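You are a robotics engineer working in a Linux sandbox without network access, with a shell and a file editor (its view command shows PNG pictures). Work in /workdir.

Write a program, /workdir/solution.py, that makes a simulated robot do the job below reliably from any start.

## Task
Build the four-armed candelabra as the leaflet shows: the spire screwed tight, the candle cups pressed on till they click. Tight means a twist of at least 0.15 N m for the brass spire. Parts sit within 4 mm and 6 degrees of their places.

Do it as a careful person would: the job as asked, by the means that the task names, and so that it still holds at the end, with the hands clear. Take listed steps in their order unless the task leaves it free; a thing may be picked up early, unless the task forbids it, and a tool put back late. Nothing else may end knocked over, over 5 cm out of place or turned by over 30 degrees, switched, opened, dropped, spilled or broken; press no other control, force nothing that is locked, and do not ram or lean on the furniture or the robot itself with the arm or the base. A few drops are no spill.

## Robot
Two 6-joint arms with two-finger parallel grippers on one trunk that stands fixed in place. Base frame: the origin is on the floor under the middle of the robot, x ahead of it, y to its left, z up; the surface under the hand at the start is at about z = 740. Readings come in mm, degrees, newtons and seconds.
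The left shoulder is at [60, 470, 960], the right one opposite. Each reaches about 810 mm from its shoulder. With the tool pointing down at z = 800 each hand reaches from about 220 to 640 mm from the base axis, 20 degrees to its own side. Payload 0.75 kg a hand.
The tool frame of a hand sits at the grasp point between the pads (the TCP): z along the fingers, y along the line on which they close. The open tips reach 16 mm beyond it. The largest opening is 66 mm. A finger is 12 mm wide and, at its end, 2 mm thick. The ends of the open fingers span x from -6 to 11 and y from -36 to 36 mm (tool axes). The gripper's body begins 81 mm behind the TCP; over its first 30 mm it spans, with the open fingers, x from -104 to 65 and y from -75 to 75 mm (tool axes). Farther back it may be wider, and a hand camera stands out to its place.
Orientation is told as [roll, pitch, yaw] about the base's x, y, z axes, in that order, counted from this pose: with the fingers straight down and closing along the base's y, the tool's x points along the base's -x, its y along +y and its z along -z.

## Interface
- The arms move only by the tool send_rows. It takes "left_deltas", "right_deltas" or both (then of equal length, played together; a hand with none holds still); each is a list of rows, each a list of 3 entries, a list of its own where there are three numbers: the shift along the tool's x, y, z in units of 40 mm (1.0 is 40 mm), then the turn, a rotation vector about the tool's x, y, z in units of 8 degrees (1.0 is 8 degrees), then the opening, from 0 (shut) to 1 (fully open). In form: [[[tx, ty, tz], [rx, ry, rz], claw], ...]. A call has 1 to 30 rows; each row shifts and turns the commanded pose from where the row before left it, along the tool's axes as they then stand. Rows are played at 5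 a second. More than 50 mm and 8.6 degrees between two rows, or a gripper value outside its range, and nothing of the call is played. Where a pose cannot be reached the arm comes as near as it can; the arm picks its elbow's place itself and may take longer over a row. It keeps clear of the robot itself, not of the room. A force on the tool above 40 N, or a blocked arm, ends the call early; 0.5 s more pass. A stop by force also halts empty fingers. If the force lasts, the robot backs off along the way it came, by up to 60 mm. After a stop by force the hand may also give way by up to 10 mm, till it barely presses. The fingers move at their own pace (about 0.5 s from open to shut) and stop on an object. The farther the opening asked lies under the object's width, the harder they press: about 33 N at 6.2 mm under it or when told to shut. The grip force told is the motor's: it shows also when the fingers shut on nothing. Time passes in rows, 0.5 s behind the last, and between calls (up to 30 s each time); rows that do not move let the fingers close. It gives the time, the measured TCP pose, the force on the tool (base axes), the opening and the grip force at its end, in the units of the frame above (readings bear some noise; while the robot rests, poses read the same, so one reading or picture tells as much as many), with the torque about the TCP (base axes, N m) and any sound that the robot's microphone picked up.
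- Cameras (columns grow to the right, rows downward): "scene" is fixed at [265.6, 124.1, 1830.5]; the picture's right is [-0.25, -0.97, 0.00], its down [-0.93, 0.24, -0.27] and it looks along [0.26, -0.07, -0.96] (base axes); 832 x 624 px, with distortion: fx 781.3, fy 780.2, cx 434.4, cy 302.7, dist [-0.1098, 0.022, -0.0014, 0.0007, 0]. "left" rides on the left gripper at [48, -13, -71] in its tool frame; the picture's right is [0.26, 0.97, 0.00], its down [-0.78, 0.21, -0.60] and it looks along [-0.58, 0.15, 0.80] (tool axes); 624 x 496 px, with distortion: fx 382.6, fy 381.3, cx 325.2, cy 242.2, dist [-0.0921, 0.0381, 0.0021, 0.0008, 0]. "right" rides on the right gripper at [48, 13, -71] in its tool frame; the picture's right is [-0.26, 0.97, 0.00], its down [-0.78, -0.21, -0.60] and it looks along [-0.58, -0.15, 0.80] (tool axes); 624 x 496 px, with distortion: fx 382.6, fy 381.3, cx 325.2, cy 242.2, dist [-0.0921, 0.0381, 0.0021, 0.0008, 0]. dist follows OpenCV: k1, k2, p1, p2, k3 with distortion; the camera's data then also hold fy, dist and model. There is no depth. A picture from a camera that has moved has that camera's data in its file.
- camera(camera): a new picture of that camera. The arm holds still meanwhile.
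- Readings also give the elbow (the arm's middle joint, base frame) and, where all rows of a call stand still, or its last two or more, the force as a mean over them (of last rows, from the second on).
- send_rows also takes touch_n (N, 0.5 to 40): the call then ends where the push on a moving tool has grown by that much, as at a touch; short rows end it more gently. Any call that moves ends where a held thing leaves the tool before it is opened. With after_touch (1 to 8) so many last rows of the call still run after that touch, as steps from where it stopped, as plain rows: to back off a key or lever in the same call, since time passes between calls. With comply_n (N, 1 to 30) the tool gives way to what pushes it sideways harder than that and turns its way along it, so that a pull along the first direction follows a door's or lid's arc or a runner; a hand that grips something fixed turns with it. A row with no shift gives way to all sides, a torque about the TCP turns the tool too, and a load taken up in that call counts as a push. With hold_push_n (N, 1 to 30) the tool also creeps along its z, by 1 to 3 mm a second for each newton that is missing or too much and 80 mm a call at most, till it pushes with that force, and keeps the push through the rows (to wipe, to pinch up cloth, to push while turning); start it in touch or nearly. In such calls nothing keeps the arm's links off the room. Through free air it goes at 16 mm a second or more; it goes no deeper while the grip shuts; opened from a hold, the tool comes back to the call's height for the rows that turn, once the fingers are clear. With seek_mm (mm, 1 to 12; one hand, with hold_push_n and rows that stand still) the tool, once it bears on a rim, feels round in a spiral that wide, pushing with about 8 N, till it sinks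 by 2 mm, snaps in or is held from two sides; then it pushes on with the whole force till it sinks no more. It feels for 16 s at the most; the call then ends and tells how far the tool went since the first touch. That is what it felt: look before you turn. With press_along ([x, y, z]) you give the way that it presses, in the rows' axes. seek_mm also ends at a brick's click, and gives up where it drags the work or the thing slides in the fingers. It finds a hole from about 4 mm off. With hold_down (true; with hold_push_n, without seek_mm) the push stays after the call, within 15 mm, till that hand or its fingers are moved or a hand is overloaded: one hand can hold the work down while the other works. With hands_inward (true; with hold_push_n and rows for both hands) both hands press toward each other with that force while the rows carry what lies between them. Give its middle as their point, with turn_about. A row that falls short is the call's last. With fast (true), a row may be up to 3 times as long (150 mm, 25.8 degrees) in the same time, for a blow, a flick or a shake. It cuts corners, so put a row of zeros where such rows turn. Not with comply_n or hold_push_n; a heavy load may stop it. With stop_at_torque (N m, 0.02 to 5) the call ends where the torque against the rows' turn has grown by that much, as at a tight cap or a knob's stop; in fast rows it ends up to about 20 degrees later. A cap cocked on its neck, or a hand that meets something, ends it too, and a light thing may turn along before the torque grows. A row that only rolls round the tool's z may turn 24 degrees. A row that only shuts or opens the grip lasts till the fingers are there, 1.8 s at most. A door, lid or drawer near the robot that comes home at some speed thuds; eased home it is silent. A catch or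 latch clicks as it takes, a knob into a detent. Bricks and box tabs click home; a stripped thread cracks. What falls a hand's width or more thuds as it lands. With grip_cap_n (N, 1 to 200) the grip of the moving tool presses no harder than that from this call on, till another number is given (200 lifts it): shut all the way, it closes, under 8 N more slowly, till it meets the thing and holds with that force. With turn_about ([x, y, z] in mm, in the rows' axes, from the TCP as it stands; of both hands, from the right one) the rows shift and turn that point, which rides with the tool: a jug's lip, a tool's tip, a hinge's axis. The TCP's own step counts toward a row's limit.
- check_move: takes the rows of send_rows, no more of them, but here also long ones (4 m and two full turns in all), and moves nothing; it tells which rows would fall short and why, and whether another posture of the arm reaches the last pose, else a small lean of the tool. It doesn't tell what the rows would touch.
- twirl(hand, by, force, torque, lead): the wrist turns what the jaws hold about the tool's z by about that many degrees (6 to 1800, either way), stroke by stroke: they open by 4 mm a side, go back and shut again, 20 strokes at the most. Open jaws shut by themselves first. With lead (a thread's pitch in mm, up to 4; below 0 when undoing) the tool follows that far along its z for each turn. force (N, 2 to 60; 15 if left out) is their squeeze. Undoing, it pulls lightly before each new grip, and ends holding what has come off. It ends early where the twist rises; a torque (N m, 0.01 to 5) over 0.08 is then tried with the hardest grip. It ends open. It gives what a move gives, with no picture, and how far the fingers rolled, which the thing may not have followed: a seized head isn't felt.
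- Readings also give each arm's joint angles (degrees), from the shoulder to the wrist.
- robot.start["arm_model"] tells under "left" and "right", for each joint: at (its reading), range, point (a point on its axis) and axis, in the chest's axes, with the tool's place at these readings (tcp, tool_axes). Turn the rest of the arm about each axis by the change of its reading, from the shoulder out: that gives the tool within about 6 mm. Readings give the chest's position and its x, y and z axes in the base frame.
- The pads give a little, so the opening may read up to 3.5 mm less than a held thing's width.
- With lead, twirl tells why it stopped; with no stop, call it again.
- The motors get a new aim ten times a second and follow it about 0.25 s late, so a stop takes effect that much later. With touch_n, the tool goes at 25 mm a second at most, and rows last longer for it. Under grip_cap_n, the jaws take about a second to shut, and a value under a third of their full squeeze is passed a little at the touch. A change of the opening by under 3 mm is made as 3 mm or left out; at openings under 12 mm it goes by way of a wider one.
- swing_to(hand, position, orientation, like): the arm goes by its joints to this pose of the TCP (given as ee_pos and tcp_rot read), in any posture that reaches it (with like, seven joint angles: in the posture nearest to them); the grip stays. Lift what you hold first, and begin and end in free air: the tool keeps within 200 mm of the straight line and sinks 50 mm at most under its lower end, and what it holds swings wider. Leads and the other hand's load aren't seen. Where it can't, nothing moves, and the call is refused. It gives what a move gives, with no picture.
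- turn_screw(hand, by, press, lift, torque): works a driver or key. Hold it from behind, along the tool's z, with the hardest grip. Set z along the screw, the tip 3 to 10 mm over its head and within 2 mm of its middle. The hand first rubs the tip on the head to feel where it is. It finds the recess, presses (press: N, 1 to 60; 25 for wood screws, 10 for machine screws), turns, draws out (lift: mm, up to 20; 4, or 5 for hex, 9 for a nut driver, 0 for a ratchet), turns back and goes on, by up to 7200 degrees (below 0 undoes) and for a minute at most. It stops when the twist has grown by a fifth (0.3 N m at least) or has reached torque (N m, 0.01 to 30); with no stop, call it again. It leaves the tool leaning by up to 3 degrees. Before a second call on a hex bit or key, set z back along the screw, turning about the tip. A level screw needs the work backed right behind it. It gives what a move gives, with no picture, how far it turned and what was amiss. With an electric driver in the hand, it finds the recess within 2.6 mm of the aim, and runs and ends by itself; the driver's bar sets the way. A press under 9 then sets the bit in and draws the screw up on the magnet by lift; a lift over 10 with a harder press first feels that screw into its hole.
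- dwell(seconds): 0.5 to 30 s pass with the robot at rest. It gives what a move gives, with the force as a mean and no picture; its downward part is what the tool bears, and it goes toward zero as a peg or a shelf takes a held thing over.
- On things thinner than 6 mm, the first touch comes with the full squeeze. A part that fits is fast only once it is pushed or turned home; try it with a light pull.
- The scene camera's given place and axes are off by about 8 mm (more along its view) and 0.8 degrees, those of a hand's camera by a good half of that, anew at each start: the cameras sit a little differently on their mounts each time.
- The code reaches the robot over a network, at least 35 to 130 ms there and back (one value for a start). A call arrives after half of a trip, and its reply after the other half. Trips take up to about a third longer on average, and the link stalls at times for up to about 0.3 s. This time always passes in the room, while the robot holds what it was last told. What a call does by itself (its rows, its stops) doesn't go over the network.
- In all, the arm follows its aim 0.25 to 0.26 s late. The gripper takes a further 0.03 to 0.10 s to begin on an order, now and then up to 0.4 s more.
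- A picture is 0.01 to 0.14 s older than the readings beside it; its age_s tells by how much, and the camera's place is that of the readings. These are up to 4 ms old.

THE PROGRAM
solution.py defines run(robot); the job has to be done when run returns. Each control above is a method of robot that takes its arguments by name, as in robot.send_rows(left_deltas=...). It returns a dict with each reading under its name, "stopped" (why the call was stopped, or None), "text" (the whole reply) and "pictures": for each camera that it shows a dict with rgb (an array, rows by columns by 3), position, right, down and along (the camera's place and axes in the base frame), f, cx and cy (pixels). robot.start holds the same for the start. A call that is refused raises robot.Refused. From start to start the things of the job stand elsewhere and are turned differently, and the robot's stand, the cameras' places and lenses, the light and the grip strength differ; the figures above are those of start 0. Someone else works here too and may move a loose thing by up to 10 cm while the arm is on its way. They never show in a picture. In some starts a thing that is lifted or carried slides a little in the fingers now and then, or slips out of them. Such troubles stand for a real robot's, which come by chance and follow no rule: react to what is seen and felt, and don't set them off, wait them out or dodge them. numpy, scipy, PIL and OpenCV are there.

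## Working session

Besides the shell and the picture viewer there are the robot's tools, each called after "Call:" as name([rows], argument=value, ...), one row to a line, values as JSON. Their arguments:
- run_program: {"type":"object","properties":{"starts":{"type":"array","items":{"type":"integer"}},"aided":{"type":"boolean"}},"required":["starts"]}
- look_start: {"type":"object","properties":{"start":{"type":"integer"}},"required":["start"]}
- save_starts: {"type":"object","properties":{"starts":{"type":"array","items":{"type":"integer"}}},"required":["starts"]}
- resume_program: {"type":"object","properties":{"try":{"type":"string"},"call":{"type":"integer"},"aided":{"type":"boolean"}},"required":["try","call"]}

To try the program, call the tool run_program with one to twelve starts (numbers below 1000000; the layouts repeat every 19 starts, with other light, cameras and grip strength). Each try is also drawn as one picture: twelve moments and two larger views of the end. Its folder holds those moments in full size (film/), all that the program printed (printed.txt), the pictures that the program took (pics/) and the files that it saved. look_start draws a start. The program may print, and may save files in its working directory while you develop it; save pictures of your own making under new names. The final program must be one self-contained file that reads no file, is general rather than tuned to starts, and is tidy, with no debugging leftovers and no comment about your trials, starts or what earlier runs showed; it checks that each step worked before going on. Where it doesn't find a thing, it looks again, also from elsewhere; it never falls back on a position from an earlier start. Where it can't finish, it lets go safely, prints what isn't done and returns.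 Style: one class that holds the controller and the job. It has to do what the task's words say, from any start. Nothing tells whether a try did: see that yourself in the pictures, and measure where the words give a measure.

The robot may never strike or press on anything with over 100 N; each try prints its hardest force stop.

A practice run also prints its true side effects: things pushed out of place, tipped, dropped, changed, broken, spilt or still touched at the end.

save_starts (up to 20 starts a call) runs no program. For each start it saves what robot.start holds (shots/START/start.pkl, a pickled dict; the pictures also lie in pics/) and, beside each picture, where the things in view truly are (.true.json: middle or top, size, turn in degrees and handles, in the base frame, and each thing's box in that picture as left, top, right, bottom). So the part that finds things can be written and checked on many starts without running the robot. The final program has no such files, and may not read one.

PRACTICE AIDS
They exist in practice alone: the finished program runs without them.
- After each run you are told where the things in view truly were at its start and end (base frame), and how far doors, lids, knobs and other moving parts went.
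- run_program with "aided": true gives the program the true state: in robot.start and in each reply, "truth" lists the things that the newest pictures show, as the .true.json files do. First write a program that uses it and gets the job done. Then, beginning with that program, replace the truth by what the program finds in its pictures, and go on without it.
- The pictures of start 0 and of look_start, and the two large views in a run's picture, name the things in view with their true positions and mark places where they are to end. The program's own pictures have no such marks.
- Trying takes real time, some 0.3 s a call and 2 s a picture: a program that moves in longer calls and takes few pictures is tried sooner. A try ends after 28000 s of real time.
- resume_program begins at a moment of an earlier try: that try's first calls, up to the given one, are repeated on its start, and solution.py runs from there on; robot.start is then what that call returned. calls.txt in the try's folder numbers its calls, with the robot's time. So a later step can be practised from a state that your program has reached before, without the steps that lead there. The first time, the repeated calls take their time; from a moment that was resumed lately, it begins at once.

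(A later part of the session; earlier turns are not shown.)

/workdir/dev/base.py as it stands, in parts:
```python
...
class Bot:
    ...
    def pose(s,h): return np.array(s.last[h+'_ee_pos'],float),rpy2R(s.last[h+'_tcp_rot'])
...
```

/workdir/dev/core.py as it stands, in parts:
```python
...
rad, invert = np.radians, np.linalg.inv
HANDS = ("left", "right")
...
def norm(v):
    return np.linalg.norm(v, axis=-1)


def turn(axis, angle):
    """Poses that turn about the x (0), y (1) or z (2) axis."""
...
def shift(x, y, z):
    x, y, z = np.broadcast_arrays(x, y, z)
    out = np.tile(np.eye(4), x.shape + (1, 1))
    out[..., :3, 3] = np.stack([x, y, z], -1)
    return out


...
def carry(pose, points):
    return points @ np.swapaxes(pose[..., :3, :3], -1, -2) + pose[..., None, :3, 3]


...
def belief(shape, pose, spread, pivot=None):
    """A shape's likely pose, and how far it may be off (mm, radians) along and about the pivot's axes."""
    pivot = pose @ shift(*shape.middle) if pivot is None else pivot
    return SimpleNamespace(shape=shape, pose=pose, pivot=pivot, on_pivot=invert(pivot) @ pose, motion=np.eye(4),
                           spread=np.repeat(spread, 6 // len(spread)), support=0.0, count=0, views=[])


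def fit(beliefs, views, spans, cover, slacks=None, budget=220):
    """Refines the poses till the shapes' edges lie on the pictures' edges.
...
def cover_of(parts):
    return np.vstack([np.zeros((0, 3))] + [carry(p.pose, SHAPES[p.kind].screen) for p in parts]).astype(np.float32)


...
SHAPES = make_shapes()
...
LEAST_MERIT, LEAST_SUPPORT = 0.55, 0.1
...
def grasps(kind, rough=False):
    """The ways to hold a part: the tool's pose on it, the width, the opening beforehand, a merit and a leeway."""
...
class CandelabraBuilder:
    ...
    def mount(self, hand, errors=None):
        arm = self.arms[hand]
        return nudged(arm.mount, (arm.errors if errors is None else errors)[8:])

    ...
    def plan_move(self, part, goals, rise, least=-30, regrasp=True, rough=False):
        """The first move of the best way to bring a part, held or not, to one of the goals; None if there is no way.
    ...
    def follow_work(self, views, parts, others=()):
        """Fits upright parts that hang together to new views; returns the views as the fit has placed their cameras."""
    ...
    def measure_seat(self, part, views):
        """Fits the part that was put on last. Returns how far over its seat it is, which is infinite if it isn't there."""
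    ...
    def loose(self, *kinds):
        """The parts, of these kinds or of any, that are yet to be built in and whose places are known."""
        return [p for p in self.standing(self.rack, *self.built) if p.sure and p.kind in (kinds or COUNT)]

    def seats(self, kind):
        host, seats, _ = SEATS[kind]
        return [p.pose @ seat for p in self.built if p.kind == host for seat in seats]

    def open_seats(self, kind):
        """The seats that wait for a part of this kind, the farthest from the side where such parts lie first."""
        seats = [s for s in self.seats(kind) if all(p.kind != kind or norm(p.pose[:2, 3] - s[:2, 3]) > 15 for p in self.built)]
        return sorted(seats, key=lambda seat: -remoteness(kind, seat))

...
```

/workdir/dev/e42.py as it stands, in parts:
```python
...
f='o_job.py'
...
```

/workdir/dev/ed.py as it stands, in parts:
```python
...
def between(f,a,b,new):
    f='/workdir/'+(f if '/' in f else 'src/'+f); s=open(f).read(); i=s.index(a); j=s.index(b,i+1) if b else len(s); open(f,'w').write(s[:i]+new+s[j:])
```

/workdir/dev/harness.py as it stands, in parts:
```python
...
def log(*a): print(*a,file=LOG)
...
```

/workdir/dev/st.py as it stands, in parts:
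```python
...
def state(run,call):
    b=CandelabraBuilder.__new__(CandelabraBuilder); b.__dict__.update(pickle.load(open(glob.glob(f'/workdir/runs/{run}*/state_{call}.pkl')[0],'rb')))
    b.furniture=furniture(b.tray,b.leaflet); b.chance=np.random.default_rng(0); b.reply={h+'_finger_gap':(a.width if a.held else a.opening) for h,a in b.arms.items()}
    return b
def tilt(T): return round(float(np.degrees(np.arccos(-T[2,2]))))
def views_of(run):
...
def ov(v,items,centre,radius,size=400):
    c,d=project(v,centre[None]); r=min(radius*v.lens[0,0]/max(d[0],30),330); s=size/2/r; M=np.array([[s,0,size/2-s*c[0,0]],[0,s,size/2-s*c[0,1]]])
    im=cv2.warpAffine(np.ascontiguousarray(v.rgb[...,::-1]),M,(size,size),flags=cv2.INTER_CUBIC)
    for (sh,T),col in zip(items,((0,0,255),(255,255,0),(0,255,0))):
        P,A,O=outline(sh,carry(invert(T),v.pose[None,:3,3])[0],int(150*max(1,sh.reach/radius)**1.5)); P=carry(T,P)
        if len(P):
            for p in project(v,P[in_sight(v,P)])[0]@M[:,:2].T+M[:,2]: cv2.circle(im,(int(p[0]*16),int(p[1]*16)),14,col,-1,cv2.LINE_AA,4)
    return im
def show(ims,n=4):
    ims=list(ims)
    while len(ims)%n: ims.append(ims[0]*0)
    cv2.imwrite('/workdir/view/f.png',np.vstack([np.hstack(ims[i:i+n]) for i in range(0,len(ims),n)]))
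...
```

```bash
cd /workdir; cat src/f_room.py src/c_sparts.py
```

```text
# ---------------------------------------------------------------- room to move

FAR, FIELD_CELL, GRAZE = 30.0, 1.5, 1.5
PEG = solid([turned([4, 0, 4, 13, 0, 13])])
STAND = [((-400, -900, 0), (205, 900, 800)), ((-400, -360, 0), (100, 360, 2000)),
         ((-50, 360, 0), (170, 580, 1000)), ((-50, -580, 0), (170, -360, 1000))]


def distance_to_shape(shape, pose, points):
    if not hasattr(shape, "field"):
        shape.corner = shape.skin[:, :3].min(0) - FAR - 2
        cells = np.rint((shape.skin[:, :3] - shape.corner) / FIELD_CELL).astype(int)
        empty = np.ones(cells.max(0) + int(FAR / FIELD_CELL) + 2, bool)
        empty[tuple(cells.T)] = False
        shape.field = np.minimum(ndimage.distance_transform_edt(empty, FIELD_CELL), FAR).astype(np.float32)
    cells = np.rint((carry(invert(pose), points) - shape.corner) / FIELD_CELL).astype(int)
    return shape.field.ravel()[np.ravel_multi_index(np.moveaxis(cells, -1, 0), shape.field.shape, mode="clip")]


def distance_to_box(frame, low, high, points):
    local = carry(invert(frame), points)
    beyond = np.maximum(low - local, local - high)
    return norm(np.maximum(beyond, 0)) + np.minimum(beyond.max(-1), 0)


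def distances(room, points):
    """How far points lie from the room's boxes, shapes and robot blocks; FAR at the most."""
    flat = points.reshape(-1, 3)
    out, (x, y, z) = np.full(len(flat), FAR), flat.T.copy()
    lowest, highest = flat.min(0, initial=np.inf), flat.max(0, initial=-np.inf)
    for low, high, measure in room:
        if (low < highest).all() and (high > lowest).all():
            near = np.flatnonzero((z < high[2]) & (z > low[2]) & (x > low[0]) & (x < high[0]) & (y > low[1]) & (y < high[1]))
            if len(near):
                out[near] = np.minimum(out[near], measure(flat[near]))
    return out.reshape(points.shape[:-1])


def obstacle(corners, measure):
    return corners.min(0) - FAR, corners.max(0) + FAR, measure


def shape_obstacle(shape, pose):
    return obstacle(carry(pose, shape.cloud[:, :3]), partial(distance_to_shape, shape, pose))


def box_obstacle(frame, low, high):
    return obstacle(carry(frame, lattice(*zip(low, high))), partial(distance_to_box, frame, np.array(low), np.array(high)))


def block_obstacle(shape, pose):
    def measure(points):
        return (carry(invert(pose), points) @ shape.planes[:, :3].T + shape.planes[:, 3]).max(1) - 8
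    return obstacle(carry(pose, shape.corners), measure)


def furniture(tray, leaflet):
    boxes = [(tray, (-900, -1500, -300), (900, 1500, -GRAZE)), (tray, (*-TRAY_HALF, -9), (*TRAY_HALF, FELT - GRAZE)),
             (leaflet @ turn(1, rad(30)), (-2, -228, -10), (150, 228, 305))] + [(np.eye(4), *box) for box in STAND]
    return [box_obstacle(*box) for box in boxes] + [shape_obstacle(PEG, tray @ shift(x, y, FELT)) for x, y, _, _ in PEGS]


def hand_probes(tip_spacing, spacing):
    """Points on the shut hand: place, how each follows the opening, and the room that it needs."""
    finger = surface(FINGERS[0])
    finger = np.vstack([thinned(finger[finger[:, 2] > -6], tip_spacing), thinned(finger[finger[:, 2] <= -6], spacing / 2)])
    body = thinned(np.vstack([surface(b) for b in GRIPPER]), spacing)
    need = np.interp(finger[:, 2], [-60, -10, 10], [6, 2.5, 0.7])
    return np.vstack([np.c_[finger * [1, side, 1], np.full(len(finger), side / 2), need] for side in (1, -1)]
                     + [np.c_[body, np.tile([0, 9], (len(body), 1))]])


HAND_PROBES, COARSE_PROBES = hand_probes(3.5, 17), hand_probes(9, 24)
HAND_CORNERS = np.insert(np.vstack([carry(pose, b.corners) for b, pose in hand_blocks(np.eye(4), 20)]), 3, 1, axis=1)
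FOREARM_PROBES = thinned(surface(FOREARM_BLOCK)[surface(FOREARM_BLOCK)[:, 0] > -220], 26)


def hand_points(tool, gap, probes=HAND_PROBES):
    return carry(tool, probes[:, :3] + np.outer(probes[:, 3], [0, gap, 0]))


def spare_room(room, hand, q, gap, probes=HAND_PROBES, load=None):
    """By how much an arm, and the points that it carries, have more room than they need, at each posture."""
    _, wrist, tool = links(hand, q)
    points = [hand_points(tool, gap, probes), carry(wrist, FOREARM_PROBES)] + ([] if load is None else [carry(tool, load)])
    need = np.r_[probes[:, 4], np.full(len(FOREARM_PROBES), 12), np.zeros(0 if load is None else len(load))]
    return (distances(room, np.concatenate(points, -2)) - need).min(-1)


# ---------------------------------------------------------------- grasps

# Where a part may be taken: a place, the width there, the fingers' headings and skews in degrees, and a merit.
EVERY_WAY, SKEWED = range(0, 360, 15), range(-75, 91, 15)
GRIP_SITES = dict(
    foot=[((0, 0, 48), 7, [0], [0], 0), ((0, 0, 60), 7, [0], [0], -0.3)],
    stem=[((0, 0, 27), 37.4, [0], [0], 0), ((0, 0, 58), 20, [0], [0], -0.8)],
    hub=[((0, 0, 33), 24.8, [0, 22, 45, 68], [0], 0), ((0, 0, 25), 24.8, [45], [0], 0),
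         ((SOCKET, 0, 17), 18.8, range(0, 360, 30), [0], -0.8)],
    knop=[((0, 0, 17), 28.6, [0], [0], 0)],
    spire=[((0, 0, 8), 22.4, [0], [0], 0), ((0, 0, 12), 22.4, [0], [0], 0), ((0, 0, 26.5), 18.6, [0], [0], -0.1)],
    arm=[((0, 0, 7), 13, EVERY_WAY, [0], 0), ((0, 0, 15), 13, EVERY_WAY, [0], 0), ((PIN, 0, 14), 13.6, EVERY_WAY, [0], -1.3)],
    pan=[((0, 0, 8.7), 48.2, [0], [0], 0)],
    cup=[((0, 0, 21), 25, [0], [0], 0), ((0, 0, 29), 25, [0], [0], 0), ((0, 0, 3), 17.6, [0], [0], -0.8)])
# Grasps that are only good enough to fetch a part from an awkward place.
ROUGH_SITES = dict(
    foot=[], pan=[((x, 0, 8.7), 48, [0], [0], 0) for x in (-3.5, 3.5)], hub=[((0, 0, 20), 40, [0, 45], [90], 0)],
    stem=[((0, 0, z), width, [0], SKEWED[2:9], 0) for z, width in ((24, 38), (32, 38), (57, 24))],
    knop=[((0, 0, 17), 34, [0], SKEWED, 0)],
    spire=[((0, 0, z), width, [0], SKEWED[1:10], 0) for z, width in ((5, 24), (9, 24), (26, 19), (38, 8))],
    arm=[((x, 0, z), width, [75, 90, 105, 255, 270, 285], [skew, -skew], merit) for x, z, width, skew, merit in (
        (0, -12, 8, 0, 0), (0, 20, 13, 0, 0), (PIN, 12, 14, 0, 0), (PIN, 33, 7, 0, -0.5), (31, 4.5, 7, 25, -0.5),
        (17, 18, 7, 90, -0.5), (52, -15, 7, 90, -0.5))],
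    cup=[((0, 0, z), width, [0], SKEWED, 0) for z, width in ((5, 20), (19, 38), (23, 32), (28, 32))])
PAD_MIDDLE = 3.0


def pinch(points, tool, opening):
    """Where fingers that close from this opening meet the points: the width, its middle and both contact patches."""
    x, y, z = carry(invert(tool), points).T
    low, high, slant = (np.interp(z, FINGER_SLICES[::-1, 0], FINGER_SLICES[::-1, i]) for i in (1, 2, 3))
    between = (z < 15.5) & (x > low) & (x < high) & (np.abs(y) - slant < opening / 2)
    if not between.any():
        return 0, 0, []
    x, y, z, slant = x[between], y[between], z[between], slant[between]
    ends = [np.max(side * y - slant) for side in (1, -1)]
    return sum(ends), (ends[0] - ends[1]) / 2, [np.c_[x, z][side * y - slant > end - 0.6] for side, end in zip((1, -1), ends)]


@cache
def grasps(kind, rough=False):
    """The ways to hold a part: the tool's pose on it, the width, the opening beforehand, a merit and a leeway."""
    shape, found = SHAPES[kind], []
    points, back = thinned(shape.skin, 1.3)[:, :3], shift(0, 0, -np.arange(0, 40, 8.0))
    depths, offside, spares = ([8, 12, 14.5], 0.4, [12, 7]) if rough else ([2, 6, 9, 12], 0, [16, 11, 8])
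    for place, width, headings, skews, merit in GRIP_SITES[kind] * (kind != "arm" or not rough) + ROUGH_SITES[kind] * rough:
        near = points[norm(points - place) < 50]
        for heading, skew, tilt, depth in lattice(headings, skews, range(0, 170, 10), depths):
            for roll in (0, 180):
                tool = shift(*place) @ turn(2, rad(heading)) @ turn(0, rad(skew)) @ turn(1, rad(180 + tilt)) @ turn(2, rad(roll))
                tool = tool @ shift(-PAD_MIDDLE * (kind != "spire" or tilt > 0), 0, -depth)
                gap, middle, patches = pinch(near, tool, width + 12)
                if abs(middle) > 0.7 + 10 * offside or not 0.9 * width - 1 - 20 * offside < gap < width + 7:
                    continue
                tool, contact = tool @ shift(0, middle * rough, 0), np.vstack(patches)
                askew, outermost = norm(patches[0].mean(0) - patches[1].mean(0)), max(p[:, 1].mean() for p in patches)
                if askew > max(3, offside * gap) or not -14 < outermost < 13 + 2 * rough:
                    continue
                for opening in np.minimum(gap + np.array(spares), OPEN):
                    if distance_to_shape(shape, np.eye(4), hand_points(tool @ back, opening, COARSE_PROBES)).min() > 2.2:
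                        shallow = np.interp(outermost, [-14, -4, 6, 9, 12, 15], [0.5, 0, 0, 0.25, 1.2, 2.5])
                        firm = 0.1 * min(norm(contact.std(0)), 4) - 3 * rough * askew / gap
                        found.append((tool, gap, opening, merit + firm - shallow + (opening - gap) / 25, 2.0 * rough))
                        break
    return found


def grasp_table(found):
    return SimpleNamespace(**dict(zip(("tools", "widths", "openings", "merits", "leeways"), map(np.array, zip(*found)))))


def symmetries(kind):
    return turn(2, np.arange(0, 2 * np.pi - 1e-6, 2 * np.pi / (SHAPES[kind].folds or 36)))


def nearest_like(kind, pose, other):
    """Among the poses at which a part looks as at this one, the nearest to the other."""
    folds, between = SHAPES[kind].folds, invert(pose) @ other
    angle = np.arctan2(between[1, 0] - between[0, 1], between[0, 0] + between[1, 1])
    return pose @ turn(2, np.round(angle * folds / (2 * np.pi)) * 2 * np.pi / folds if folds else angle)


# The leans, in degrees, at which a part rests on a flat top.
RESTS = dict(foot=[0], stem=[0, 90], hub=[0], knop=[0, 90], spire=[0, 95], arm=[90, -90], pan=[0], cup=[0, 78])
WAITING_PLACES = [(290, 120), (290, -170), (330, 290), (330, -300), (470, 0)]
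MASS = dict(foot=0.6, stem=0.3, hub=0.35, knop=0.12, spire=0.08, arm=0.09, pan=0.05, cup=0.06)
STROKE, TIGHT, THREAD, PITCH, SPIRE_OPENING = rad(160), 0.15, 6.0, 1.0, 38.0
HOVER, LIFT, REGRASP, MOUTH_RANGE, PECK, PUSHING_GAP = 48.0, 40.0, 2.0, 48.0, 6.0, 13.0
EASY_REACH = 640.0
JOINT_LEVERS = np.array([600.0, 600.0, 450.0, 200.0, 220.0, 120.0])


def is_far(part):
    return min(norm(part.pose[:3, 3] - shoulder(hand)) for hand in HANDS) > EASY_REACH


def remoteness(kind, pose):
    """How far a pose is from the shoulder on whose side of the tray parts of this kind mostly lie."""
    return norm(pose[:3, 3] - shoulder("left" if kind == "arm" else "right"))


# How high a part stays before it is screwed or pressed home.
PROUD = dict(spire=THREAD, cup=7.0)
# How each part sits on its host, and how far it slides on.
SEATS = dict(stem=("foot", shift(0, 0, 34)[None], 152), hub=("foot", shift(0, 0, 100)[None], 86),
             knop=("foot", shift(0, 0, 140)[None], 46), spire=("foot", shift(0, 0, 174)[None], 12),
             arm=("hub", QUARTERS @ shift(SOCKET, 0, 26.7), TENON), pan=("arm", shift(PIN, 0, 24.6)[None], 20.8),
             cup=("arm", shift(PIN, 0, 34.6)[None], 10.8))
SOCKET, PIN, TENON = 29.0, 72.0, 22.0
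QUARTERS = turn(2, np.arange(4) * np.pi / 2)
TRAY_HALF, FELT, RIM = np.array([120.3, 360.3]), 12.0, 7.2
RACK_PLACE, RACK_HOLES, DROOP = shift(-10, 250, 46), (-75, -25, 25, 75), rad(2)
PEGS = [(85, -140 - 60 * i, 3, 12) for i in range(4)] + [(95, 90, 3, 12), (90, 150, 4, 12), (75, 235, 4, 14), (80, 320, 4, 14)] \
    + [(x, y, 6, 15) for x in (-80, 5) for y in (-190, -280)]


def make_tray():
    (x, y), pegs = TRAY_HALF, [turned([r, 0, r, h, 0, h], (x, y, FELT)) for x, y, r, h in PEGS]
    rims = [bar((x - RIM, -y, 0), (x, y, FELT), 2), bar((-x, y - RIM, 0), (x, y, FELT), 2)]
    return solid(rims + [moved(rim, QUARTERS[2]) for rim in rims] + pegs + [moved(SHAPES["rack"], RACK_PLACE)])


def make_shapes():
    def hole(x, y, z, half):
        return turned([half + 1, z, half, z, half, z - 1], (x, y, 0), square=True)

    socket = [turned([0, 0, 9.4, 0, 9.4, 26.7, 0, 26.7], (SOCKET, 0, 0)), hole(SOCKET, 0, 26.7, 4.2), bar((12, -3, 6), (20.5, 3, 22.5))]
    return dict(
        rack=solid([bar((-12, -95, -32), (12, 95, 0), 1.2)] + [hole(0, y, 0, 4.4) for y in RACK_HOLES], folds=2),
        foot=solid([turned([0, 0, 62.5, 0, 62.5, 6, 61.5, 8.5, 55, 11, 45, 18, 28, 25, 15.5, 29.5, 15.3, 34, 0, 34]),
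                    turned([3.5, 34, 3.5, 164, 2.4, 171], square=True), turned([3, 169, 3, 186, 0, 186])], folds=4, rod=True),
        stem=solid([turned([5, 1, 5, 0, 14, 0, 14.3, 3, 10.8, 5.8, 10.1, 9.7, 15.3, 15, 18, 21.3, 18.7, 27.7, 17, 34.8, 12.9, 45.8,
                            9.8, 55, 9.8, 59, 12.6, 63.5, 13.4, 66, 5, 66, 5, 65])], folds=0),
        hub=solid([turned([0, 0, 12.4, 0, 12.4, 40, 0, 40]), hole(0, 0, 40, 3.7)]
                  + [moved(piece, quarter) for quarter in QUARTERS for piece in socket], folds=4),
        knop=solid([turned([4.9, 1, 4.9, 0, 12, 0, 12, 3, 9.7, 5.5, 13.2, 12, 14.3, 17, 13.2, 22, 9.7, 28.5, 12, 31, 12, 34,
                            4.9, 34, 4.9, 33])], folds=0),
        spire=solid([turned([3.4, 1, 3.4, 0, 11.2, 0, 11.2, 14, 6.3, 19.7, 9.3, 26.3, 8.5, 29, 4.2, 36, 2.9, 46, 0.7, 58, 0, 58])],
                    folds=0),
        arm=solid([turned([0, -22, 3.1, -22, 4, -20.5, 4, 0], square=True),
                   turned([0, 0, 7, 0, 7, 3.5, 6.5, 5.5, 6.5, 20.4, 4.4, 25, 1.5, 27.7, 0, 27.7]),
                   tube([6, 14.8, 16, 18.1, 25, 14.1, 30.1, 6.6, 33.9, -2, 41.2, -11.6, 52, -15, 62.4, -11.2, 69.5, -3.7, 72, 4.7], 3.5),
                   turned([3.5, 4.7, 6.7, 9, 6.8, 20, 9.4, 24, 9.4, 24.6, 3.5, 24.6, 3.5, 42, 1.3, 45.4, 0, 45.4], (PIN, 0, 0))],
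                  folds=1),
        pan=solid([turned([4.3, 1, 4.3, 0, 10, 0, 18, 3, 24.1, 8.5, 24.1, 9, 18, 5, 7.9, 3, 7.9, 10, 4.3, 10, 4.3, 9])], folds=0),
        cup=solid([turned([4.5, 1, 4.5, 0, 8.8, 0, 8.8, 3.6, 6.9, 7, 7.6, 12.2, 12.4, 16.5, 12.7, 33.3, 15.6, 37.3, 15.6, 38, 11.6, 38,
                           10.3, 33, 10, 19, 0, 19])], folds=0))
```

```bash
cd /workdir/dev; cat pk.py; cat > g1.py <<'E'
from st import *
import re
rows=[]
for d in sorted(glob.glob('/workdir/runs/03[678]_*')):
    run=d.split('/')[-1]; L=open(d+'/log.txt').read().split('\n')
    sts=sorted(int(f.split('_')[-1][:-4]) for f in glob.glob(d+'/state_*.pkl'))
    idx=[i for i,l in enumerate(L) if re.match(r'\[\d+\] take ',l)]+[len(L)]
    for i,j in zip(idx,idx[1:]):
        if ' take arm' not in L[i]: continue
        n=int(L[i][1:].split(']')[0]); s=[x for x in sts if x>n]
        if not s: continue
        b=state(run,s[0]); hs=[h for h in HANDS if b.arms[h].held]
        if not hs: continue
        a=b.arms[hs[0]]; P=carry(a.grip,SHAPES['arm'].cloud[:,:3]); dist=norm(P-a.mount[:3,3]).min()
        seg='\n'.join(L[i:j]); 
        rows.append((dist,run,n,L[i].split(']',2)[2][:60],seg.count('WITHDRAW'),seg.count('TROUBLE'),'rack' if 'set down' in seg else ''))
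for r in sorted(rows)[:32]: print(f'{r[0]:.0f}',*r[1:])
A=np.array([(r[0],r[4],r[5]) for r in rows])
for lo,hi in ((0,30),(30,45),(45,60),(60,75),(75,200)):
    m=(A[:,0]>=lo)&(A[:,0]<hi); print(lo,hi,m.sum(),A[m,1:].mean(0) if m.any() else '')
G=grasps('arm'); D=np.array([norm(carry(invert(g[0]),SHAPES['arm'].cloud[:,:3])-[48,0,-71]).min() for g in G]); print(len(G),np.histogram(D,[0,15,25,30,35,45,60,75,200])[0])
for k in ('stem','hub','spire','foot','cup'):
    G=grasps(k); D=np.array([norm(carry(invert(g[0]),SHAPES[k].cloud[:,:3])-[48,0,-71]).min() for g in G]); print(k,len(G),np.histogram(D,[0,15,25,30,35,45,60,75,200])[0])
E
python g1.py
```

```text
import sys,glob,re,collections
S=collections.defaultdict(list)
for pat in sys.argv[1:]:
  for f in sorted(glob.glob(f'/workdir/runs/{pat}*/log.txt')):
    run=f.split('/')[-2]; cur=None; rack=False
    for l in open(f):
        n=l.split(']')[0][1:]
        if ' take ' in l: rack=False
        if 'set down' in l and 'lean 0' in l: rack=True
        m=re.search(r'held (\w+) gap',l)
        if m: kind=m.group(1)
        if 'sight seat' in l:
            if cur is None: cur=dict(kind=kind+('_rack' if rack and kind=='arm' else ''),w=0,n=n,run=run,sup=[],s=0)
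            cur['s']+=1; cur['sup'].append(float(re.search(r'seat ([\d.]+)',l).group(1)))
        if cur and 'WITHDRAW' in l: cur['w']+=1
        if cur and ('  ENTERED' in l or 'TROUBLE' in l):
            cur['ok']='ENTERED' in l; S[cur['kind']].append(cur); cur=None
for k,v in S.items():
    print(k,len(v),'first',sum(c['ok'] and not c['w'] for c in v),'later',sum(c['ok'] and c['w']>0 for c in v),'fail',sum(not c['ok'] for c in v),'sights %.1f'%(sum(c['s'] for c in v)/len(v)),'minsup',sorted(min(c['sup']) for c in v)[:14])
    print('    ',*[f"{c['run'][9:]}:{c['n']}({c['w']}{'' if c['ok'] else '!'})" for c in v if c['w'] or not c['ok']])
12 038_start89 876  left tilt 63 at [ 4. -0. 21.] w 12.1 score 0.2 seat t=1942 15 6 
12 038_start91 606  left tilt 62 at [ 4. -0. 21.] w 12.1 score 0.2 seat t=1403 3 1 
12 038_start76 576  left tilt 63 at [ 4. -0. 21.] w 12.1 score 0.2 seat t=1385 1 1 
12 037_start83 666  left tilt 61 at [ 4. -0. 21.] w 12.1 score 0.1 seat t=1663 1 0 
13 038_start85 550  left tilt 62 at [ 4. -0. 21.] w 12.1 score -0.0 seat t=1277 0 0 
13 037_start89 641  left tilt 61 at [ 4. -0. 21.] w 12.1 score 0.1 seat t=1587 0 0 
14 037_start77 732  left tilt 64 at [ 4. -0. 21.] w 12.1 score 0.6 seat t=1804 0 0 
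14 037_start87 859  left tilt 62 at [ 4. -0. 21.] w 12.1 score 0.2 seat t=2071 0 0 
14 038_start79 566  left tilt 62 at [ 4. -0. 21.] w 12.1 score 0.3 seat t=1318 1 0 
14 036_start68 950  left tilt 60 at [ 4. -0. 21.] w 12.1 score 0.2 seat t=3005 1 1 
14 036_start64 559  left tilt 60 at [ 4. -0. 21.] w 12.1 score 0.2 seat t=1959 0 0 
14 036_start71 674  left tilt 60 at [ 4. -0. 21.] w 12.1 score 0.4 seat t=2211 0 0 
14 036_start57 584  left tilt 62 at [ 4. -0. 21.] w 12.1 score 0.2 seat t=1972 0 0 
14 038_start88 1032  left tilt 62 at [ 4. -0. 21.] w 12.1 score 0.3 seat t=2297 0 0 
15 037_start78 623  left tilt 60 at [ 4. -0. 21.] w 12.1 score 0.0 seat t=1616 0 0 
15 036_start60 586  left tilt 60 at [ 4. -0. 21.] w 12.1 score 0.0 seat t=2135 0 0 
15 038_start92 697  left tilt 63 at [ 4. -0. 21.] w 12.1 score 0.1 seat t=1619 0 0 
15 037_start82 610  left tilt 61 at [ 4. -0. 21.] w 12.1 score 0.1 seat t=1488 0 0 
16 036_start54 590  left tilt 61 at [ 4. -0. 21.] w 12.1 score 0.1 seat t=2149 0 0 
56 037_start86 808  left tilt 10 at [73. -1. 20.] w 15.8 score 0.1 seat t=1885 0 0 
58 036_start60 434  left tilt 31 at [73.  5. 18.] w 15.9 score -0.5 seat t=1598 0 0 
59 036_start60 511  left tilt 10 at [69. -2. 19.] w 16.1 score -0.6 seat t=1877 0 0 
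59 036_start62 601  left tilt 31 at [73.  5. 18.] w 15.9 score -0.6 seat t=2098 0 0 
60 037_start78 508  left tilt 9 at [69. -2. 19.] w 16.1 score -0.6 seat t=1357 0 0 
60 038_start88 782  left tilt 20 at [72.  5. 19.] w 15.8 score -0.7 seat t=1774 0 0 
60 037_start75 627  left tilt 10 at [69. -3. 19.] w 15.8 score 0.0 seat t=1600 0 0 
61 036_start62 740  left tilt 2 at [70.  2. 20.] w 15.8 score -0.0 seat t=2515 0 0 
61 037_start75 544  left tilt 10 at [69. -2. 19.] w 16.1 score -0.6 seat t=1424 0 0 
62 038_start89 707  left tilt 20 at [74. -7. 24.] w 16.6 score 1.4 seat t=1633 0 0 
62 036_start62 668  left tilt 9 at [72.  1. 26.] w 16.5 score -0.6 seat t=2327 0 0 
62 038_start93 592  left tilt 9 at [69. -2. 19.] w 16.1 score -0.6 seat t=1363 1 0 
62 037_start77 548  left tilt 9 at [73.  1. 26.] w 16.7 score -0.6 seat t=1440 0 0 
0 30 19 [1.2 0.5]
30 45 0 
45 60 5 [0. 0.]
60 75 101 [1.2 0.2]
75 200 74 [0.8 0.2]
3552 [  59   59   30   33   64  431 1533 1343]
stem 229 [  0   0   0   2   6  59 101  61]
hub 466 [  0   0   0   0   2  21 156 287]
spire 393 [  0   0   0   0  19  59 150 165]
foot 115 [24 10  7  5 13 20 21 15]
cup 333 [  0   0   0   0   0  25 173 135]
```

```bash
cd /workdir/dev; cat > g2.py <<'E'
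from st import *
import core
orig=core.grasps
def lens(g,kind): return norm(carry(invert(g[0]),SHAPES[kind].cloud[:,:3])-[48,0,-71]).min()
from functools import cache
for pen in (0,1.5,5):
    @cache
    def gr(kind,rough=False):
        return [(g[0],g[1],g[2],g[3]-pen*np.interp(lens(g,kind),[25,45],[1,0]),g[4]) for g in orig(kind,rough)]
    core.grasps=gr
    for run,n in (('038_start89',876),('038_start91',606),('038_start76',576),('037_start83',666),('036_start54',590)):
        b=state(run,n); seats=b.open_seats('arm')
        for part in b.loose('arm'):
            m=b.plan_move(part,seats[0][None],34)
            if m: print(pen,run,len(seats),seats[0][:3,3].round(),(seats[0]@shift(72,0,0))[:3,3].round(),part.pose[:3,3].round(),m.hand,f'{m.score:.1f}',m.goal,'tilt',tilt(part.pose@m.grasp),m.grasp[:3,3].round(),m.grasp[:3,2].round(1),f'{lens([m.grasp],"arm"):.0f}')
E
python g2.py
```

```text
0 038_start89 1 [328.  44. 869.] [342. 115. 869.] [527. 268. 789.] left 0.2 0 tilt 63 [ 4. -0. 21.] [-0.9  0.  -0.5] 10
0 038_start91 1 [330.  29. 866.] [334. 101. 866.] [521. 273. 787.] left 0.2 0 tilt 62 [ 4. -0. 21.] [-0.9  0.  -0.5] 10
0 038_start76 1 [318.  39. 868.] [315. 111. 868.] [514. 231. 789.] left 0.2 0 tilt 63 [ 4. -0. 21.] [-0.9  0.  -0.5] 10
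0 037_start83 1 [325.  39. 864.] [333. 111. 865.] [520. 274. 784.] left 0.1 0 tilt 61 [ 4. -0. 21.] [-0.9  0.  -0.5] 10
0 036_start54 1 [331.  43. 868.] [335. 115. 869.] [531. 249. 788.] left 0.1 0 tilt 61 [ 4. -0. 21.] [-0.9  0.  -0.5] 10
1.5 038_start89 1 [328.  44. 869.] [342. 115. 869.] [527. 268. 789.] left 0.0 0 tilt 53 [ 7.  0. 17.] [-0.8  0.  -0.6] 67
1.5 038_start91 1 [330.  29. 866.] [334. 101. 866.] [521. 273. 787.] left -0.1 0 tilt 52 [ 7.  0. 17.] [-0.8  0.  -0.6] 67
1.5 038_start76 1 [318.  39. 868.] [315. 111. 868.] [514. 231. 789.] left -0.0 0 tilt 53 [ 7.  0. 17.] [-0.8  0.  -0.6] 67
1.5 037_start83 1 [325.  39. 864.] [333. 111. 865.] [520. 274. 784.] left -0.1 0 tilt 51 [ 7.  0. 17.] [-0.8  0.  -0.6] 67
1.5 036_start54 1 [331.  43. 868.] [335. 115. 869.] [531. 249. 788.] left -0.3 0 tilt 51 [ 7.  0. 17.] [-0.8  0.  -0.6] 67
5 038_start89 1 [328.  44. 869.] [342. 115. 869.] [527. 268. 789.] left 0.0 0 tilt 53 [ 7.  0. 17.] [-0.8  0.  -0.6] 67
5 038_start91 1 [330.  29. 866.] [334. 101. 866.] [521. 273. 787.] left -0.1 0 tilt 52 [ 7.  0. 17.] [-0.8  0.  -0.6] 67
5 038_start76 1 [318.  39. 868.] [315. 111. 868.] [514. 231. 789.] left -0.0 0 tilt 53 [ 7.  0. 17.] [-0.8  0.  -0.6] 67
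5 037_start83 1 [325.  39. 864.] [333. 111. 865.] [520. 274. 784.] left -0.1 0 tilt 51 [ 7.  0. 17.] [-0.8  0.  -0.6] 67
5 036_start54 1 [331.  43. 868.] [335. 115. 869.] [531. 249. 788.] left -0.3 0 tilt 51 [ 7.  0. 17.] [-0.8  0.  -0.6] 67
```

```bash
cd /workdir; grep -h "take foot" runs/03[678]_*/log.txt | awk '{print $(NF-12),$(NF-11),$(NF-10),$(NF-9),$(NF-8),$(NF-7),$(NF-6),$(NF-5)}' | sed 's/.*tilt/tilt/' | sort | uniq -c | sort -rn | head; awk -F'[][]' '$2>=495 && $2<=600' runs/038_start88/log.txt | cut -c1-200 | grep -v "refit\|held arm\|WITHDRAW"; awk -F'[][]' '$2>=866 && $2<=935' runs/038_start88/log.txt | cut -c1-170 | grep -v "refit\|work sup"
```

```text
      7 tilt 60 at [-0. -0. 52.] w
      5 tilt 60 at [-0. 0. 52.] w
      5 tilt 60 at [ 0. -0. 52.] w
      2 tilt 60 at [ 0. 0. 52.] w
      2 tilt 54 at [ 0. 0. 52.] w
      1 tilt 61 at [-0. 0. 52.] w
      1 tilt 59 at [-0. -0. 52.] w
      1 tilt 59 at [ 0. 0. 52.] w
      1 tilt 58 at [-0. 0. 52.] w
      1 tilt 57 at [ 0. 0. 52.] w
[497]   work sup 0.26 0.26 n 354  [-0.2  0.5  0.1][ 0.  -0.  -0.1] slack
[508]   twists -0.11 -0.09 -0.12 -0.11 -0.12 -0.11 -0.13 -0.11 0.26 0.27 0.26 0.23 -0.12 0.25 0.31 0.31 0.32 -0.1 0.3 0.22 0.3 0.14 -0.12 0.3 0.26 0.22 0.22 -0.11 0.25 0.28 0.26 0.34 -0.11 0.35 0.23 0
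[510]   work sup 0.30 0.28 n 279  [-0.1 -0.6 -0.2][ 0.  -0.1 -0. ] slack [0. 0. 0.]
[510]   SEATED spire 7.6 sup 0.34/225 fill 0.91 [-0.1 -1.4  7.6][ 1.1 -0.1 -0. ]
[513]   work sup 0.28 0.29 n 448  [-0.2 -0.1  1.1][-0. -0. -0.] slack [0. 0. 0.] [ 0.7 -2.3 -1.1]
[513]   SEATED spire 2.9 sup 0.26/419 fill 0.95 [ 0.2 -0.2  2.9][-0.7 -0.9 -0. ]
[516] RETAKE spire left 1 [ 0. -0. 10.]
[520]   slide 12 [-0.3  0.2  3.7] [-0.4  0.2  3.6]
[521]    STOP send_rows stopped in row 10 (left hand): the held thing left the tool; the commanded pose is now the measured one
[526]   work sup 0.04 0.05 n 355  [-1.3 -1.1 -0.1][-0.  -0.  -0.1] slack
[528]   twists -0.37
[528] TROUBLE the foot is not where it was | advance secure rework release screw screw follow_work follow_work
[528] STOCK 2
[562] search 15 (0.7,) 5s missing {}
[565]   work sup 0.28 0.28 n 295  [-1.3  1.8 -0.2][-0.1  0.1 -0.3] slack [0. 0. 0.]
[565]   SEATED spire 1.4 sup 0.37/203 fill 0.97 [-0.6  3.6  1.4][-0.1  0.1  0. ]
[567] RETAKE spire right 0 [-0.  0. 10.]
[572]   slide 12 [ 1.3 -3.8  0.4] [ 1.4 -3.4  0.4]
[573]    STOP send_rows stopped in row 3 (right hand): the torque grew by the amount asked; the commanded pose is now the measured one
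[578]   work sup 0.19 0.23 n 306 PUSHED [ 2.4 -2.7  1. ][ 0.  -0.  -1.6] slack
[591]   work sup 0.22 0.22 n 308  [-0.   0.3  0.1][ 0.  -0.  -0.4] slack
[869]   gripped 14.5
[871]   held arm gap 14.5 moved 3.5 sup 0.42/47 max 0.42  [ 0.4 -0.2  0.2][-1.   2.1 -0.1]
[876]   held arm gap 14.5 moved 2.4 sup 0.35/177 max 0.35  [-0.2  0.  -0.5][-0.5 -1.1  1.3]
[876]   sight seat 0.27/203 [ 0.3 -0.5  0. ][ 0.1 -0.1 -0.1] held 0.35/266 [ 0.  -0.  -0.2][-0.  -0.1  0.4] at [ 0.   2.5 11.5]
[880]   held arm gap 14.5 moved 0.4 sup 0.34/177 max 0.37  [-0.1  0.   0.2][-0.3 -0.1 -0.1]
[880]   sight seat 0.27/210 [ 0.4 -0.5 -0.1][ 0.1 -0.  -0. ] held 0.35/267 [-0.  -0.   0.1][0.2 0.  0.2] at [ 0.3  2.2 10.6]
[880]   CROSS [ 0.1 -0.3 -0.1] angle 0 dist [172.  171.4]
[882]   held arm gap 14.5 moved 0.3 sup 0.34/178 max 0.34  [ 0.   0.1 -0.1][-0.2 -0.1 -0.2]
[882]   sight seat 0.26/194 [ 0.2 -0.3 -0.1][ 0.1 -0.1 -0.2] held 0.36/264 [ 0.1 -0.  -0. ][ 0.1  0.3 -0. ] at [ 0.5  1.9 10.3]
[887]   held arm gap 14.5 moved 0.6 sup 0.34/177 max 0.34  [ 0.   0.  -0.1][-0.3 -0.1 -0.4]
[887]   sight seat 0.26/189 [ 0.1 -0.4 -0. ][ 0.2 -0.  -0.2] held 0.36/260 [ 0.1 -0.  -0. ][ 0.1  0.2 -0.1] at [-0.5 -1.2  4.2]
[890]   held arm gap 14.5 moved 9.0 sup 0.33/176 max 0.34  [-1.4  0.1 -0.6][-0.4 -6.6  0.4]
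[892]   held arm gap 14.5 moved 0.5 sup 0.33/174 max 0.33  [-0.3  0.2  0.1][-0.2 -0.4  0.1]
[892]   NOT HOME [-3.4 -3.2 24.4]
[892]   WITHDRAW 38.0
[893] TROUBLE the arm has shifted in the fingers | advance deliver install put_on enter enter sight sight check_slip
[898]   held arm gap 14.3 moved 5.5 sup 0.33/176 max 0.34  [ 0.5  0.1 -0.5][-0.1  4.3  0.9]
[898]   sight seat 0.26/206 [ 0.1 -0.4  0.2][ 0.  0. -0.] held 0.34/265 [ 0.2 -0.  -0. ][0.  0.3 0.1] at [3.7 2.9 5.6]
[901]   held arm gap 14.3 moved 0.7 sup 0.33/174 max 0.34  [0. 0. 0.][-0.1  0.3 -0.4]
[901]   sight seat 0.26/198 [ 0.1 -0.5  0. ][ 0.1  0.  -0.2] held 0.34/265 [ 0.1 -0.   0.1][-0.1  0.2 -0.4] at [4.4 1.6 4.3]
[901]   CROSS [ 0.3 -0.7 -0.3] angle 1 dist [172.1 170.5]
[903]   held arm gap 14.3 moved 0.1 sup 0.34/177 max 0.34  [-0.1  0.  -0. ][ 0.  -0.1  0.1]
[903]   sight seat 0.26/190 [ 0.1 -0.5 -0. ][ 0.1  0.  -0.1] held 0.34/267 [ 0.  -0.   0.1][0.  0.1 0.1] at [4.1 2.4 4.4]
[906]   held arm gap 14.3 moved 1.2 sup 0.32/179 max 0.32  [-0.2 -0.  -0. ][ 0.2 -0.5  0.7]
[906]   sight seat 0.25/186 [ 0.2 -0.5 -0. ][ 0.1 -0.1 -0. ] held 0.34/262 [ 0.1 -0.1  0. ][0.  0.  0.1] at [-0.8  0.5  5.7]
[909]   held arm gap 14.3 moved 7.6 sup 0.33/173 max 0.33  [-1.1  0.1 -0.4][-0.  -5.5  0.3]
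[911]   held arm gap 14.3 moved 0.5 sup 0.33/174 max 0.36  [-0.2  0.1  0.1][-0.2 -0.5 -0. ]
[911]   NOT HOME [-1.5 -2.5 23.9]
[911]   WITHDRAW 38.0
[912] TROUBLE the arm has shifted in the fingers | advance deliver install put_on enter enter sight sight check_slip
[917]   held arm gap 14.3 moved 0.9 sup 0.34/173 max 0.35  [ 0.   0.  -0.2][-0.4 -0.2  0.5]
[917]   sight seat 0.27/208 [ 0.2 -0.4  0.2][ 0.  -0.  -0.1] held 0.35/258 [0.  0.  0.1][0.1 0.2 0. ] at [-0.9 -0.  11.8]
[920]   held arm gap 14.3 moved 0.6 sup 0.34/174 max 0.36  [-0.1  0.1 -0. ][-0.2 -0.2 -0.3]
[920]   sight seat 0.25/207 [ 0.1 -0.4  0.1][ 0.1  0.  -0. ] held 0.35/259 [-0.   0.   0.1][0.1 0.1 0. ] at [-0.3 -0.9 11.1]
[920]   CROSS [ 0.2 -0.4 -0.2] angle 1 dist [170.4 171.5]
[922]   held arm gap 14.3 moved 0.2 sup 0.33/173 max 0.34  [-0.1  0.1 -0.1][ 0.1 -0.   0.1]
[922]   sight seat 0.24/205 [ 0.  -0.2  0.2][ 0.1  0.  -0.1] held 0.35/260 [ 0.  -0.   0.3][-0.   0.1  0.1] at [-0.5 -0.5 10.9]
[925]   held arm gap 14.3 moved 0.4 sup 0.32/174 max 0.32  [ 0.   0.  -0.2][-0.4 -0.3  0. ]
[925]   sight seat 0.25/198 [ 0.1 -0.2  0.2][ 0.1 -0.  -0.1] held 0.34/255 [0.1 0.  0. ][ 0.   0.3 -0.1] at [ 0.3 -1.   4.6]
[928]   held arm gap 14.3 moved 7.0 sup 0.32/170 max 0.33  [-0.8 -0.  -0.6][ 0.2 -4.9  0.2]
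[930]   held arm gap 14.3 moved 0.5 sup 0.33/171 max 0.35  [-0.1 -0.   0.2][ 0.  -0.4  0.1]
[930]   NOT HOME [-2.2 -1.7 24.3]
[930]   WITHDRAW 38.0
[931] TROUBLE the arm has shifted in the fingers | advance deliver install put_on enter enter sight sight check_slip
```

```bash
cd /workdir; for f in runs/03[678]_*/log.txt; do echo -n "$(basename $(dirname $f)): "; grep "SEATED spire" $f | awk '{printf "%s ", $4}'; echo -n " | "; done; echo; grep -h "RETAKE" runs/03[678]_*/log.txt | awk '{print $3}' | sort | uniq -c; for k in stem hub knop arm pan cup; do echo -n "$k: "; grep -h "SEATED $k" runs/03[678]_*/log.txt | awk '$4>2.5{printf "%s ", $4}'; echo; done; cat runs/038_start88/calls.txt | sed -n 516,530p | cut -c1-250
```

```text
036_start54: 7.7 0.4  | 036_start57: 7.6 0.8  | 036_start60: 7.9 0.6  | 036_start61: 7.3 1.4  | 036_start62: 7.2 0.9  | 036_start64: 7.3 2.3  | 036_start68: 6.4 1.0  | 036_start71: 6.1 0.5  | 036_start72: 7.9 3.7 8.2 0.7  | 036_start75: 6.8 2.0  | 037_start75: 6.4 0.2  | 037_start77: 6.4 2.5  | 037_start78: 7.5 0.7  | 037_start82: 7.4 0.8  | 037_start83: 7.5 2.7 7.6 0.7  | 037_start84:  | 037_start86: 7.4 1.6  | 037_start87: 7.5 0.3  | 037_start89: 8.0 2.4  | 037_start93: 7.3 1.6  | 038_start76: 7.6 0.3  | 038_start79: 7.2 0.6  | 038_start84: 7.3 0.4  | 038_start85: 7.2 2.2  | 038_start86: 6.9 2.3  | 038_start88: 7.6 2.9 1.4 7.9 2.5  | 038_start89: 6.7 1.4  | 038_start91: 7.2 1.2  | 038_start92: 7.7 2.4  | 038_start93: 6.9 2.2  | 
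      4 arm
      4 cup
      4 spire
stem: 
hub: 
knop: 
arm: 7.4 5.6 6.0 6.2 7.7 8.2 8.8 7.9 15.7 15.6 
pan: inf inf inf inf inf inf inf inf inf inf inf inf inf inf 
cup: 4.2 4.5 4.7 4.8 
516 976.1 s send_rows
517 977.8 s send_rows
518 979.8 s send_rows
519 981.6 s send_rows
520 982.9 s send_rows
521 987.8 s send_rows
522 988.6 s send_rows
523 990.2 s send_rows
524 993.8 s send_rows
525 994.6 s swing_to
526 994.8 s camera
527 996.4 s send_rows
528 999.2 s send_rows
529 1003.9 s send_rows
530 1004.0 s camera
```

```bash
cd /workdir/dev; cat > y3.py <<'E'
from st import *
import re
A=[]
for d in sorted(glob.glob('/workdir/runs/03[678]_*')):
    run=d.split('/')[-1]; txt=open(d+'/log.txt').read()
    m=re.findall(r'\[(\d+)\]\s+SEATED spire',txt)
    if not m: continue
    n=int(m[1]); sts=sorted(int(f.split('_')[-1][:-4]) for f in glob.glob(d+'/state_*.pkl')); s=max(x for x in sts if x<n)
    get,ks=views_of(run); vs=[get(k) for k in ks if s<k<=n]; out=[]
    for use in (vs,vs[-1:],vs[::-1]):
        b=state(run,s); b.measure_seat(b.pending,vs[:2]); out.append(b.measure_seat(b.pending,use))
    A.append(out)
print(np.array(A).T)
E
python y3.py; python - <<'E'
import sys; sys.path.insert(0,'/workdir/dev')
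from st import *
ims=[]
for run,s,n in (('038_start88',508,513),('036_start72',380,385),('038_start92',420,425)):
    get,ks=views_of(run); vs=[get(k) for k in ks if s<k<=n+1]; b=state(run,s); V=b.follow_work(vs,b.built[:-1]); home=b.built[0].pose@b.pending.seat
    for v in (V[0],V[-1]): ims.append(ov(v,[(SHAPES['knop'],b.built[3].pose),(SHAPES['spire'],home)],home[:3,3]+[0,0,22],36,520))
show(ims,2)
E
```

```text
[[0.4 0.8 0.6 1.4 0.9 2.3 1.  0.5 3.7 2.  0.2 2.5 0.7 0.8 2.7 1.6 0.3 2.4 1.6 0.3 0.6 0.4 2.2 2.3 2.9 1.4 1.2 2.4 2.2]
 [0.7 0.3 0.  1.6 1.4 2.  1.3 1.1 2.3 2.4 0.7 1.1 1.5 0.3 2.1 1.2 1.9 1.7 1.1 0.8 2.3 1.4 0.6 1.4 2.1 1.4 1.3 0.5 1. ]
 [0.4 0.8 8.8 1.6 1.  2.4 0.8 0.2 3.7 1.7 0.4 2.4 0.8 0.6 2.8 1.8 0.2 1.2 1.9 0.6 0.5 2.4 2.3 2.4 2.5 0.9 1.5 0.4 2.3]]
```

View /workdir/view/f.png

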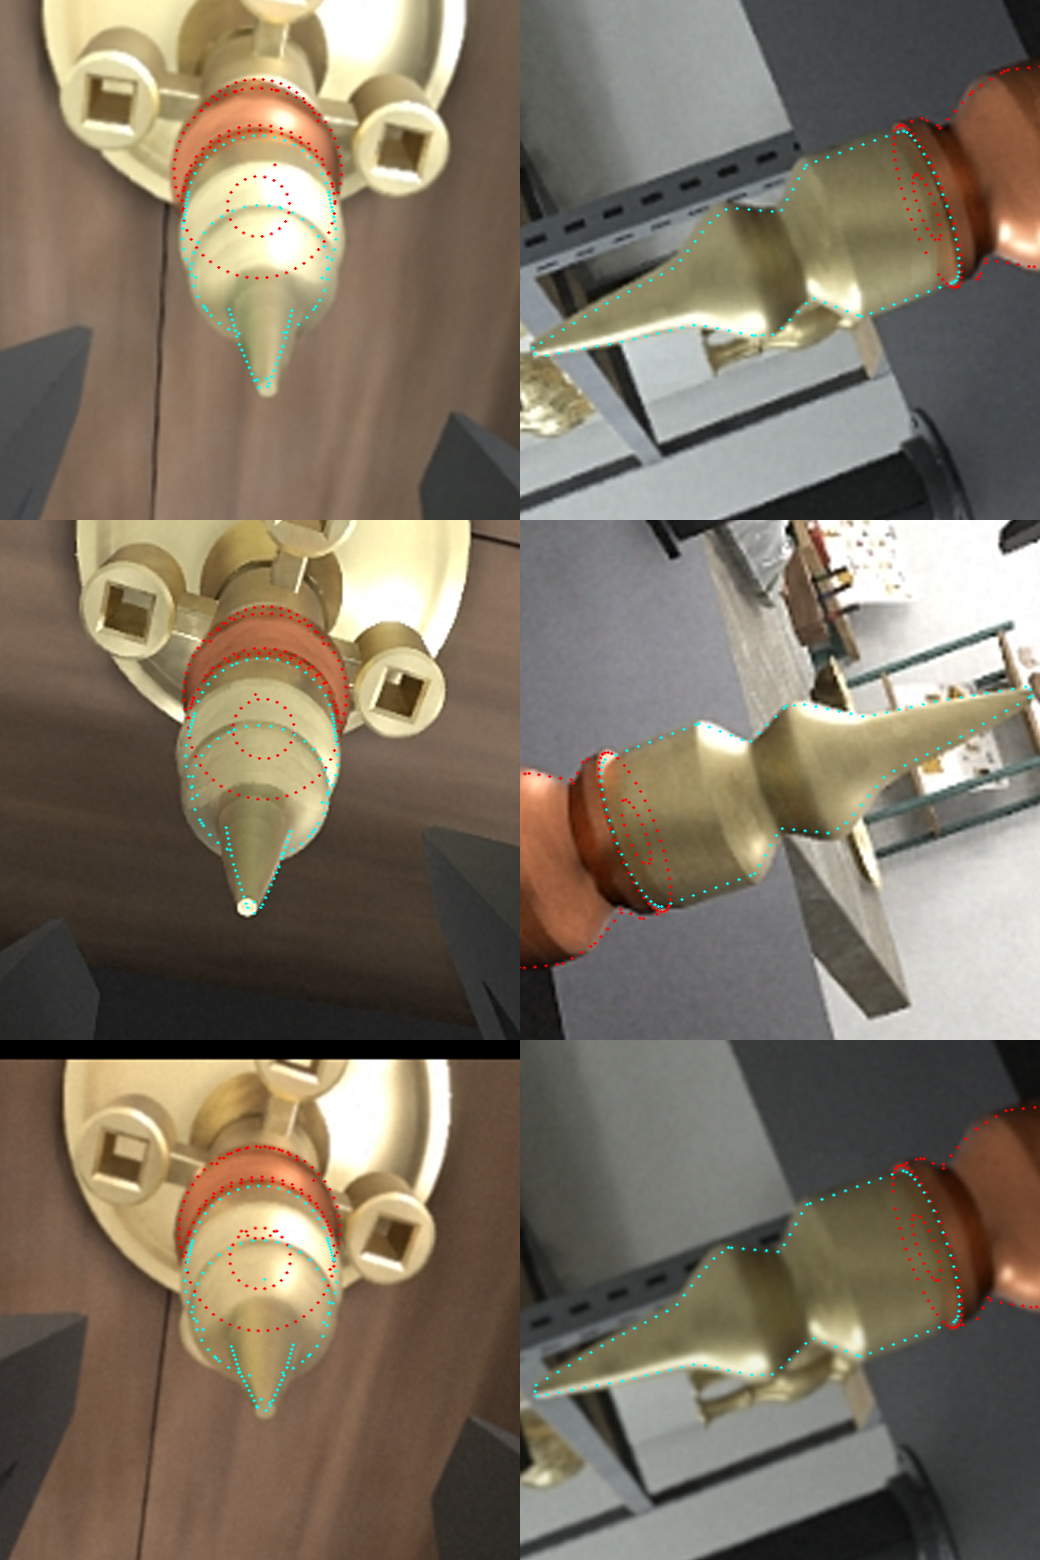

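```bash
cd /workdir/dev; cat > e1.py <<'E'
from ed import *
between('o_job.py','''        still, pushed = (fit(''','''        if work.support < LEAST_SUPPORT:''','''        guesses = [(0, 0.02, (3, 2, 2), 1.1), (0, 0.02, (9, 6, 3, 2), 1.0)]
        guesses += [(yaw, 0.1, (6, 4, 3, 2), 0.92) for yaw in rad([-20, -10, 10]) if any(p.kind == "hub" for p in parts)]
        fits = [(fit([belief(shape, pose @ turn(2, yaw), (4, 4, 1.5, 0.004, 0.004, spin), pose), *map(copy, others)], views, spans,
                     cover_of([]), [0.2] + [1.5] * (len(views) - 1), 400), credit) for yaw, spin, spans, credit in guesses]
        work, _ = max(fits, key=lambda pair: pair[0].support * pair[1])
''')
E
cat ed.py; python e1.py; grep -n -A16 "def follow_work" ../src/o_job.py
```

```text
def sub(f,a,b,cnt=1):
    f='/workdir/'+(f if '/' in f else 'src/'+f); s=open(f).read(); assert a in s,(f,a); open(f,'w').write(s.replace(a,b,cnt))
def between(f,a,b,new):
    f='/workdir/'+(f if '/' in f else 'src/'+f); s=open(f).read(); i=s.index(a); j=s.index(b,i+1) if b else len(s); open(f,'w').write(s[:i]+new+s[j:])
163:    def follow_work(self, views, parts, others=()):
164-        """Fits upright parts that hang together to new views; returns the views as the fit has placed their cameras."""
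165-        shape, pose = joint_shape(parts), facing(self.tray[:3, 2], parts[0].pose[:3, 0], parts[0].pose[:3, 3])
166-        guesses = [(0, 0.02, (3, 2, 2), 1.1), (0, 0.02, (9, 6, 3, 2), 1.0)]
167-        guesses += [(yaw, 0.1, (6, 4, 3, 2), 0.92) for yaw in rad([-20, -10, 10]) if any(p.kind == "hub" for p in parts)]
168-        fits = [(fit([belief(shape, pose @ turn(2, yaw), (4, 4, 1.5, 0.004, 0.004, spin), pose), *map(copy, others)], views, spans,
169-                     cover_of([]), [0.2] + [1.5] * (len(views) - 1), 400), credit) for yaw, spin, spans, credit in guesses]
170-        work, _ = max(fits, key=lambda pair: pair[0].support * pair[1])
171-        if work.support < LEAST_SUPPORT:
172-            self.doubt = EVERYTHING
173-            raise Trouble(f"the {parts[0].kind} is not where it was")
174-        move_together(parts, work.pose)
175-        return work.views
176-
177-    def find_work(self, views):
178-        """Finds the candelabra in views of the whole table, wherever it has been moved."""
179-        foot, shape = self.built[0].pose, joint_shape(self.built)
```

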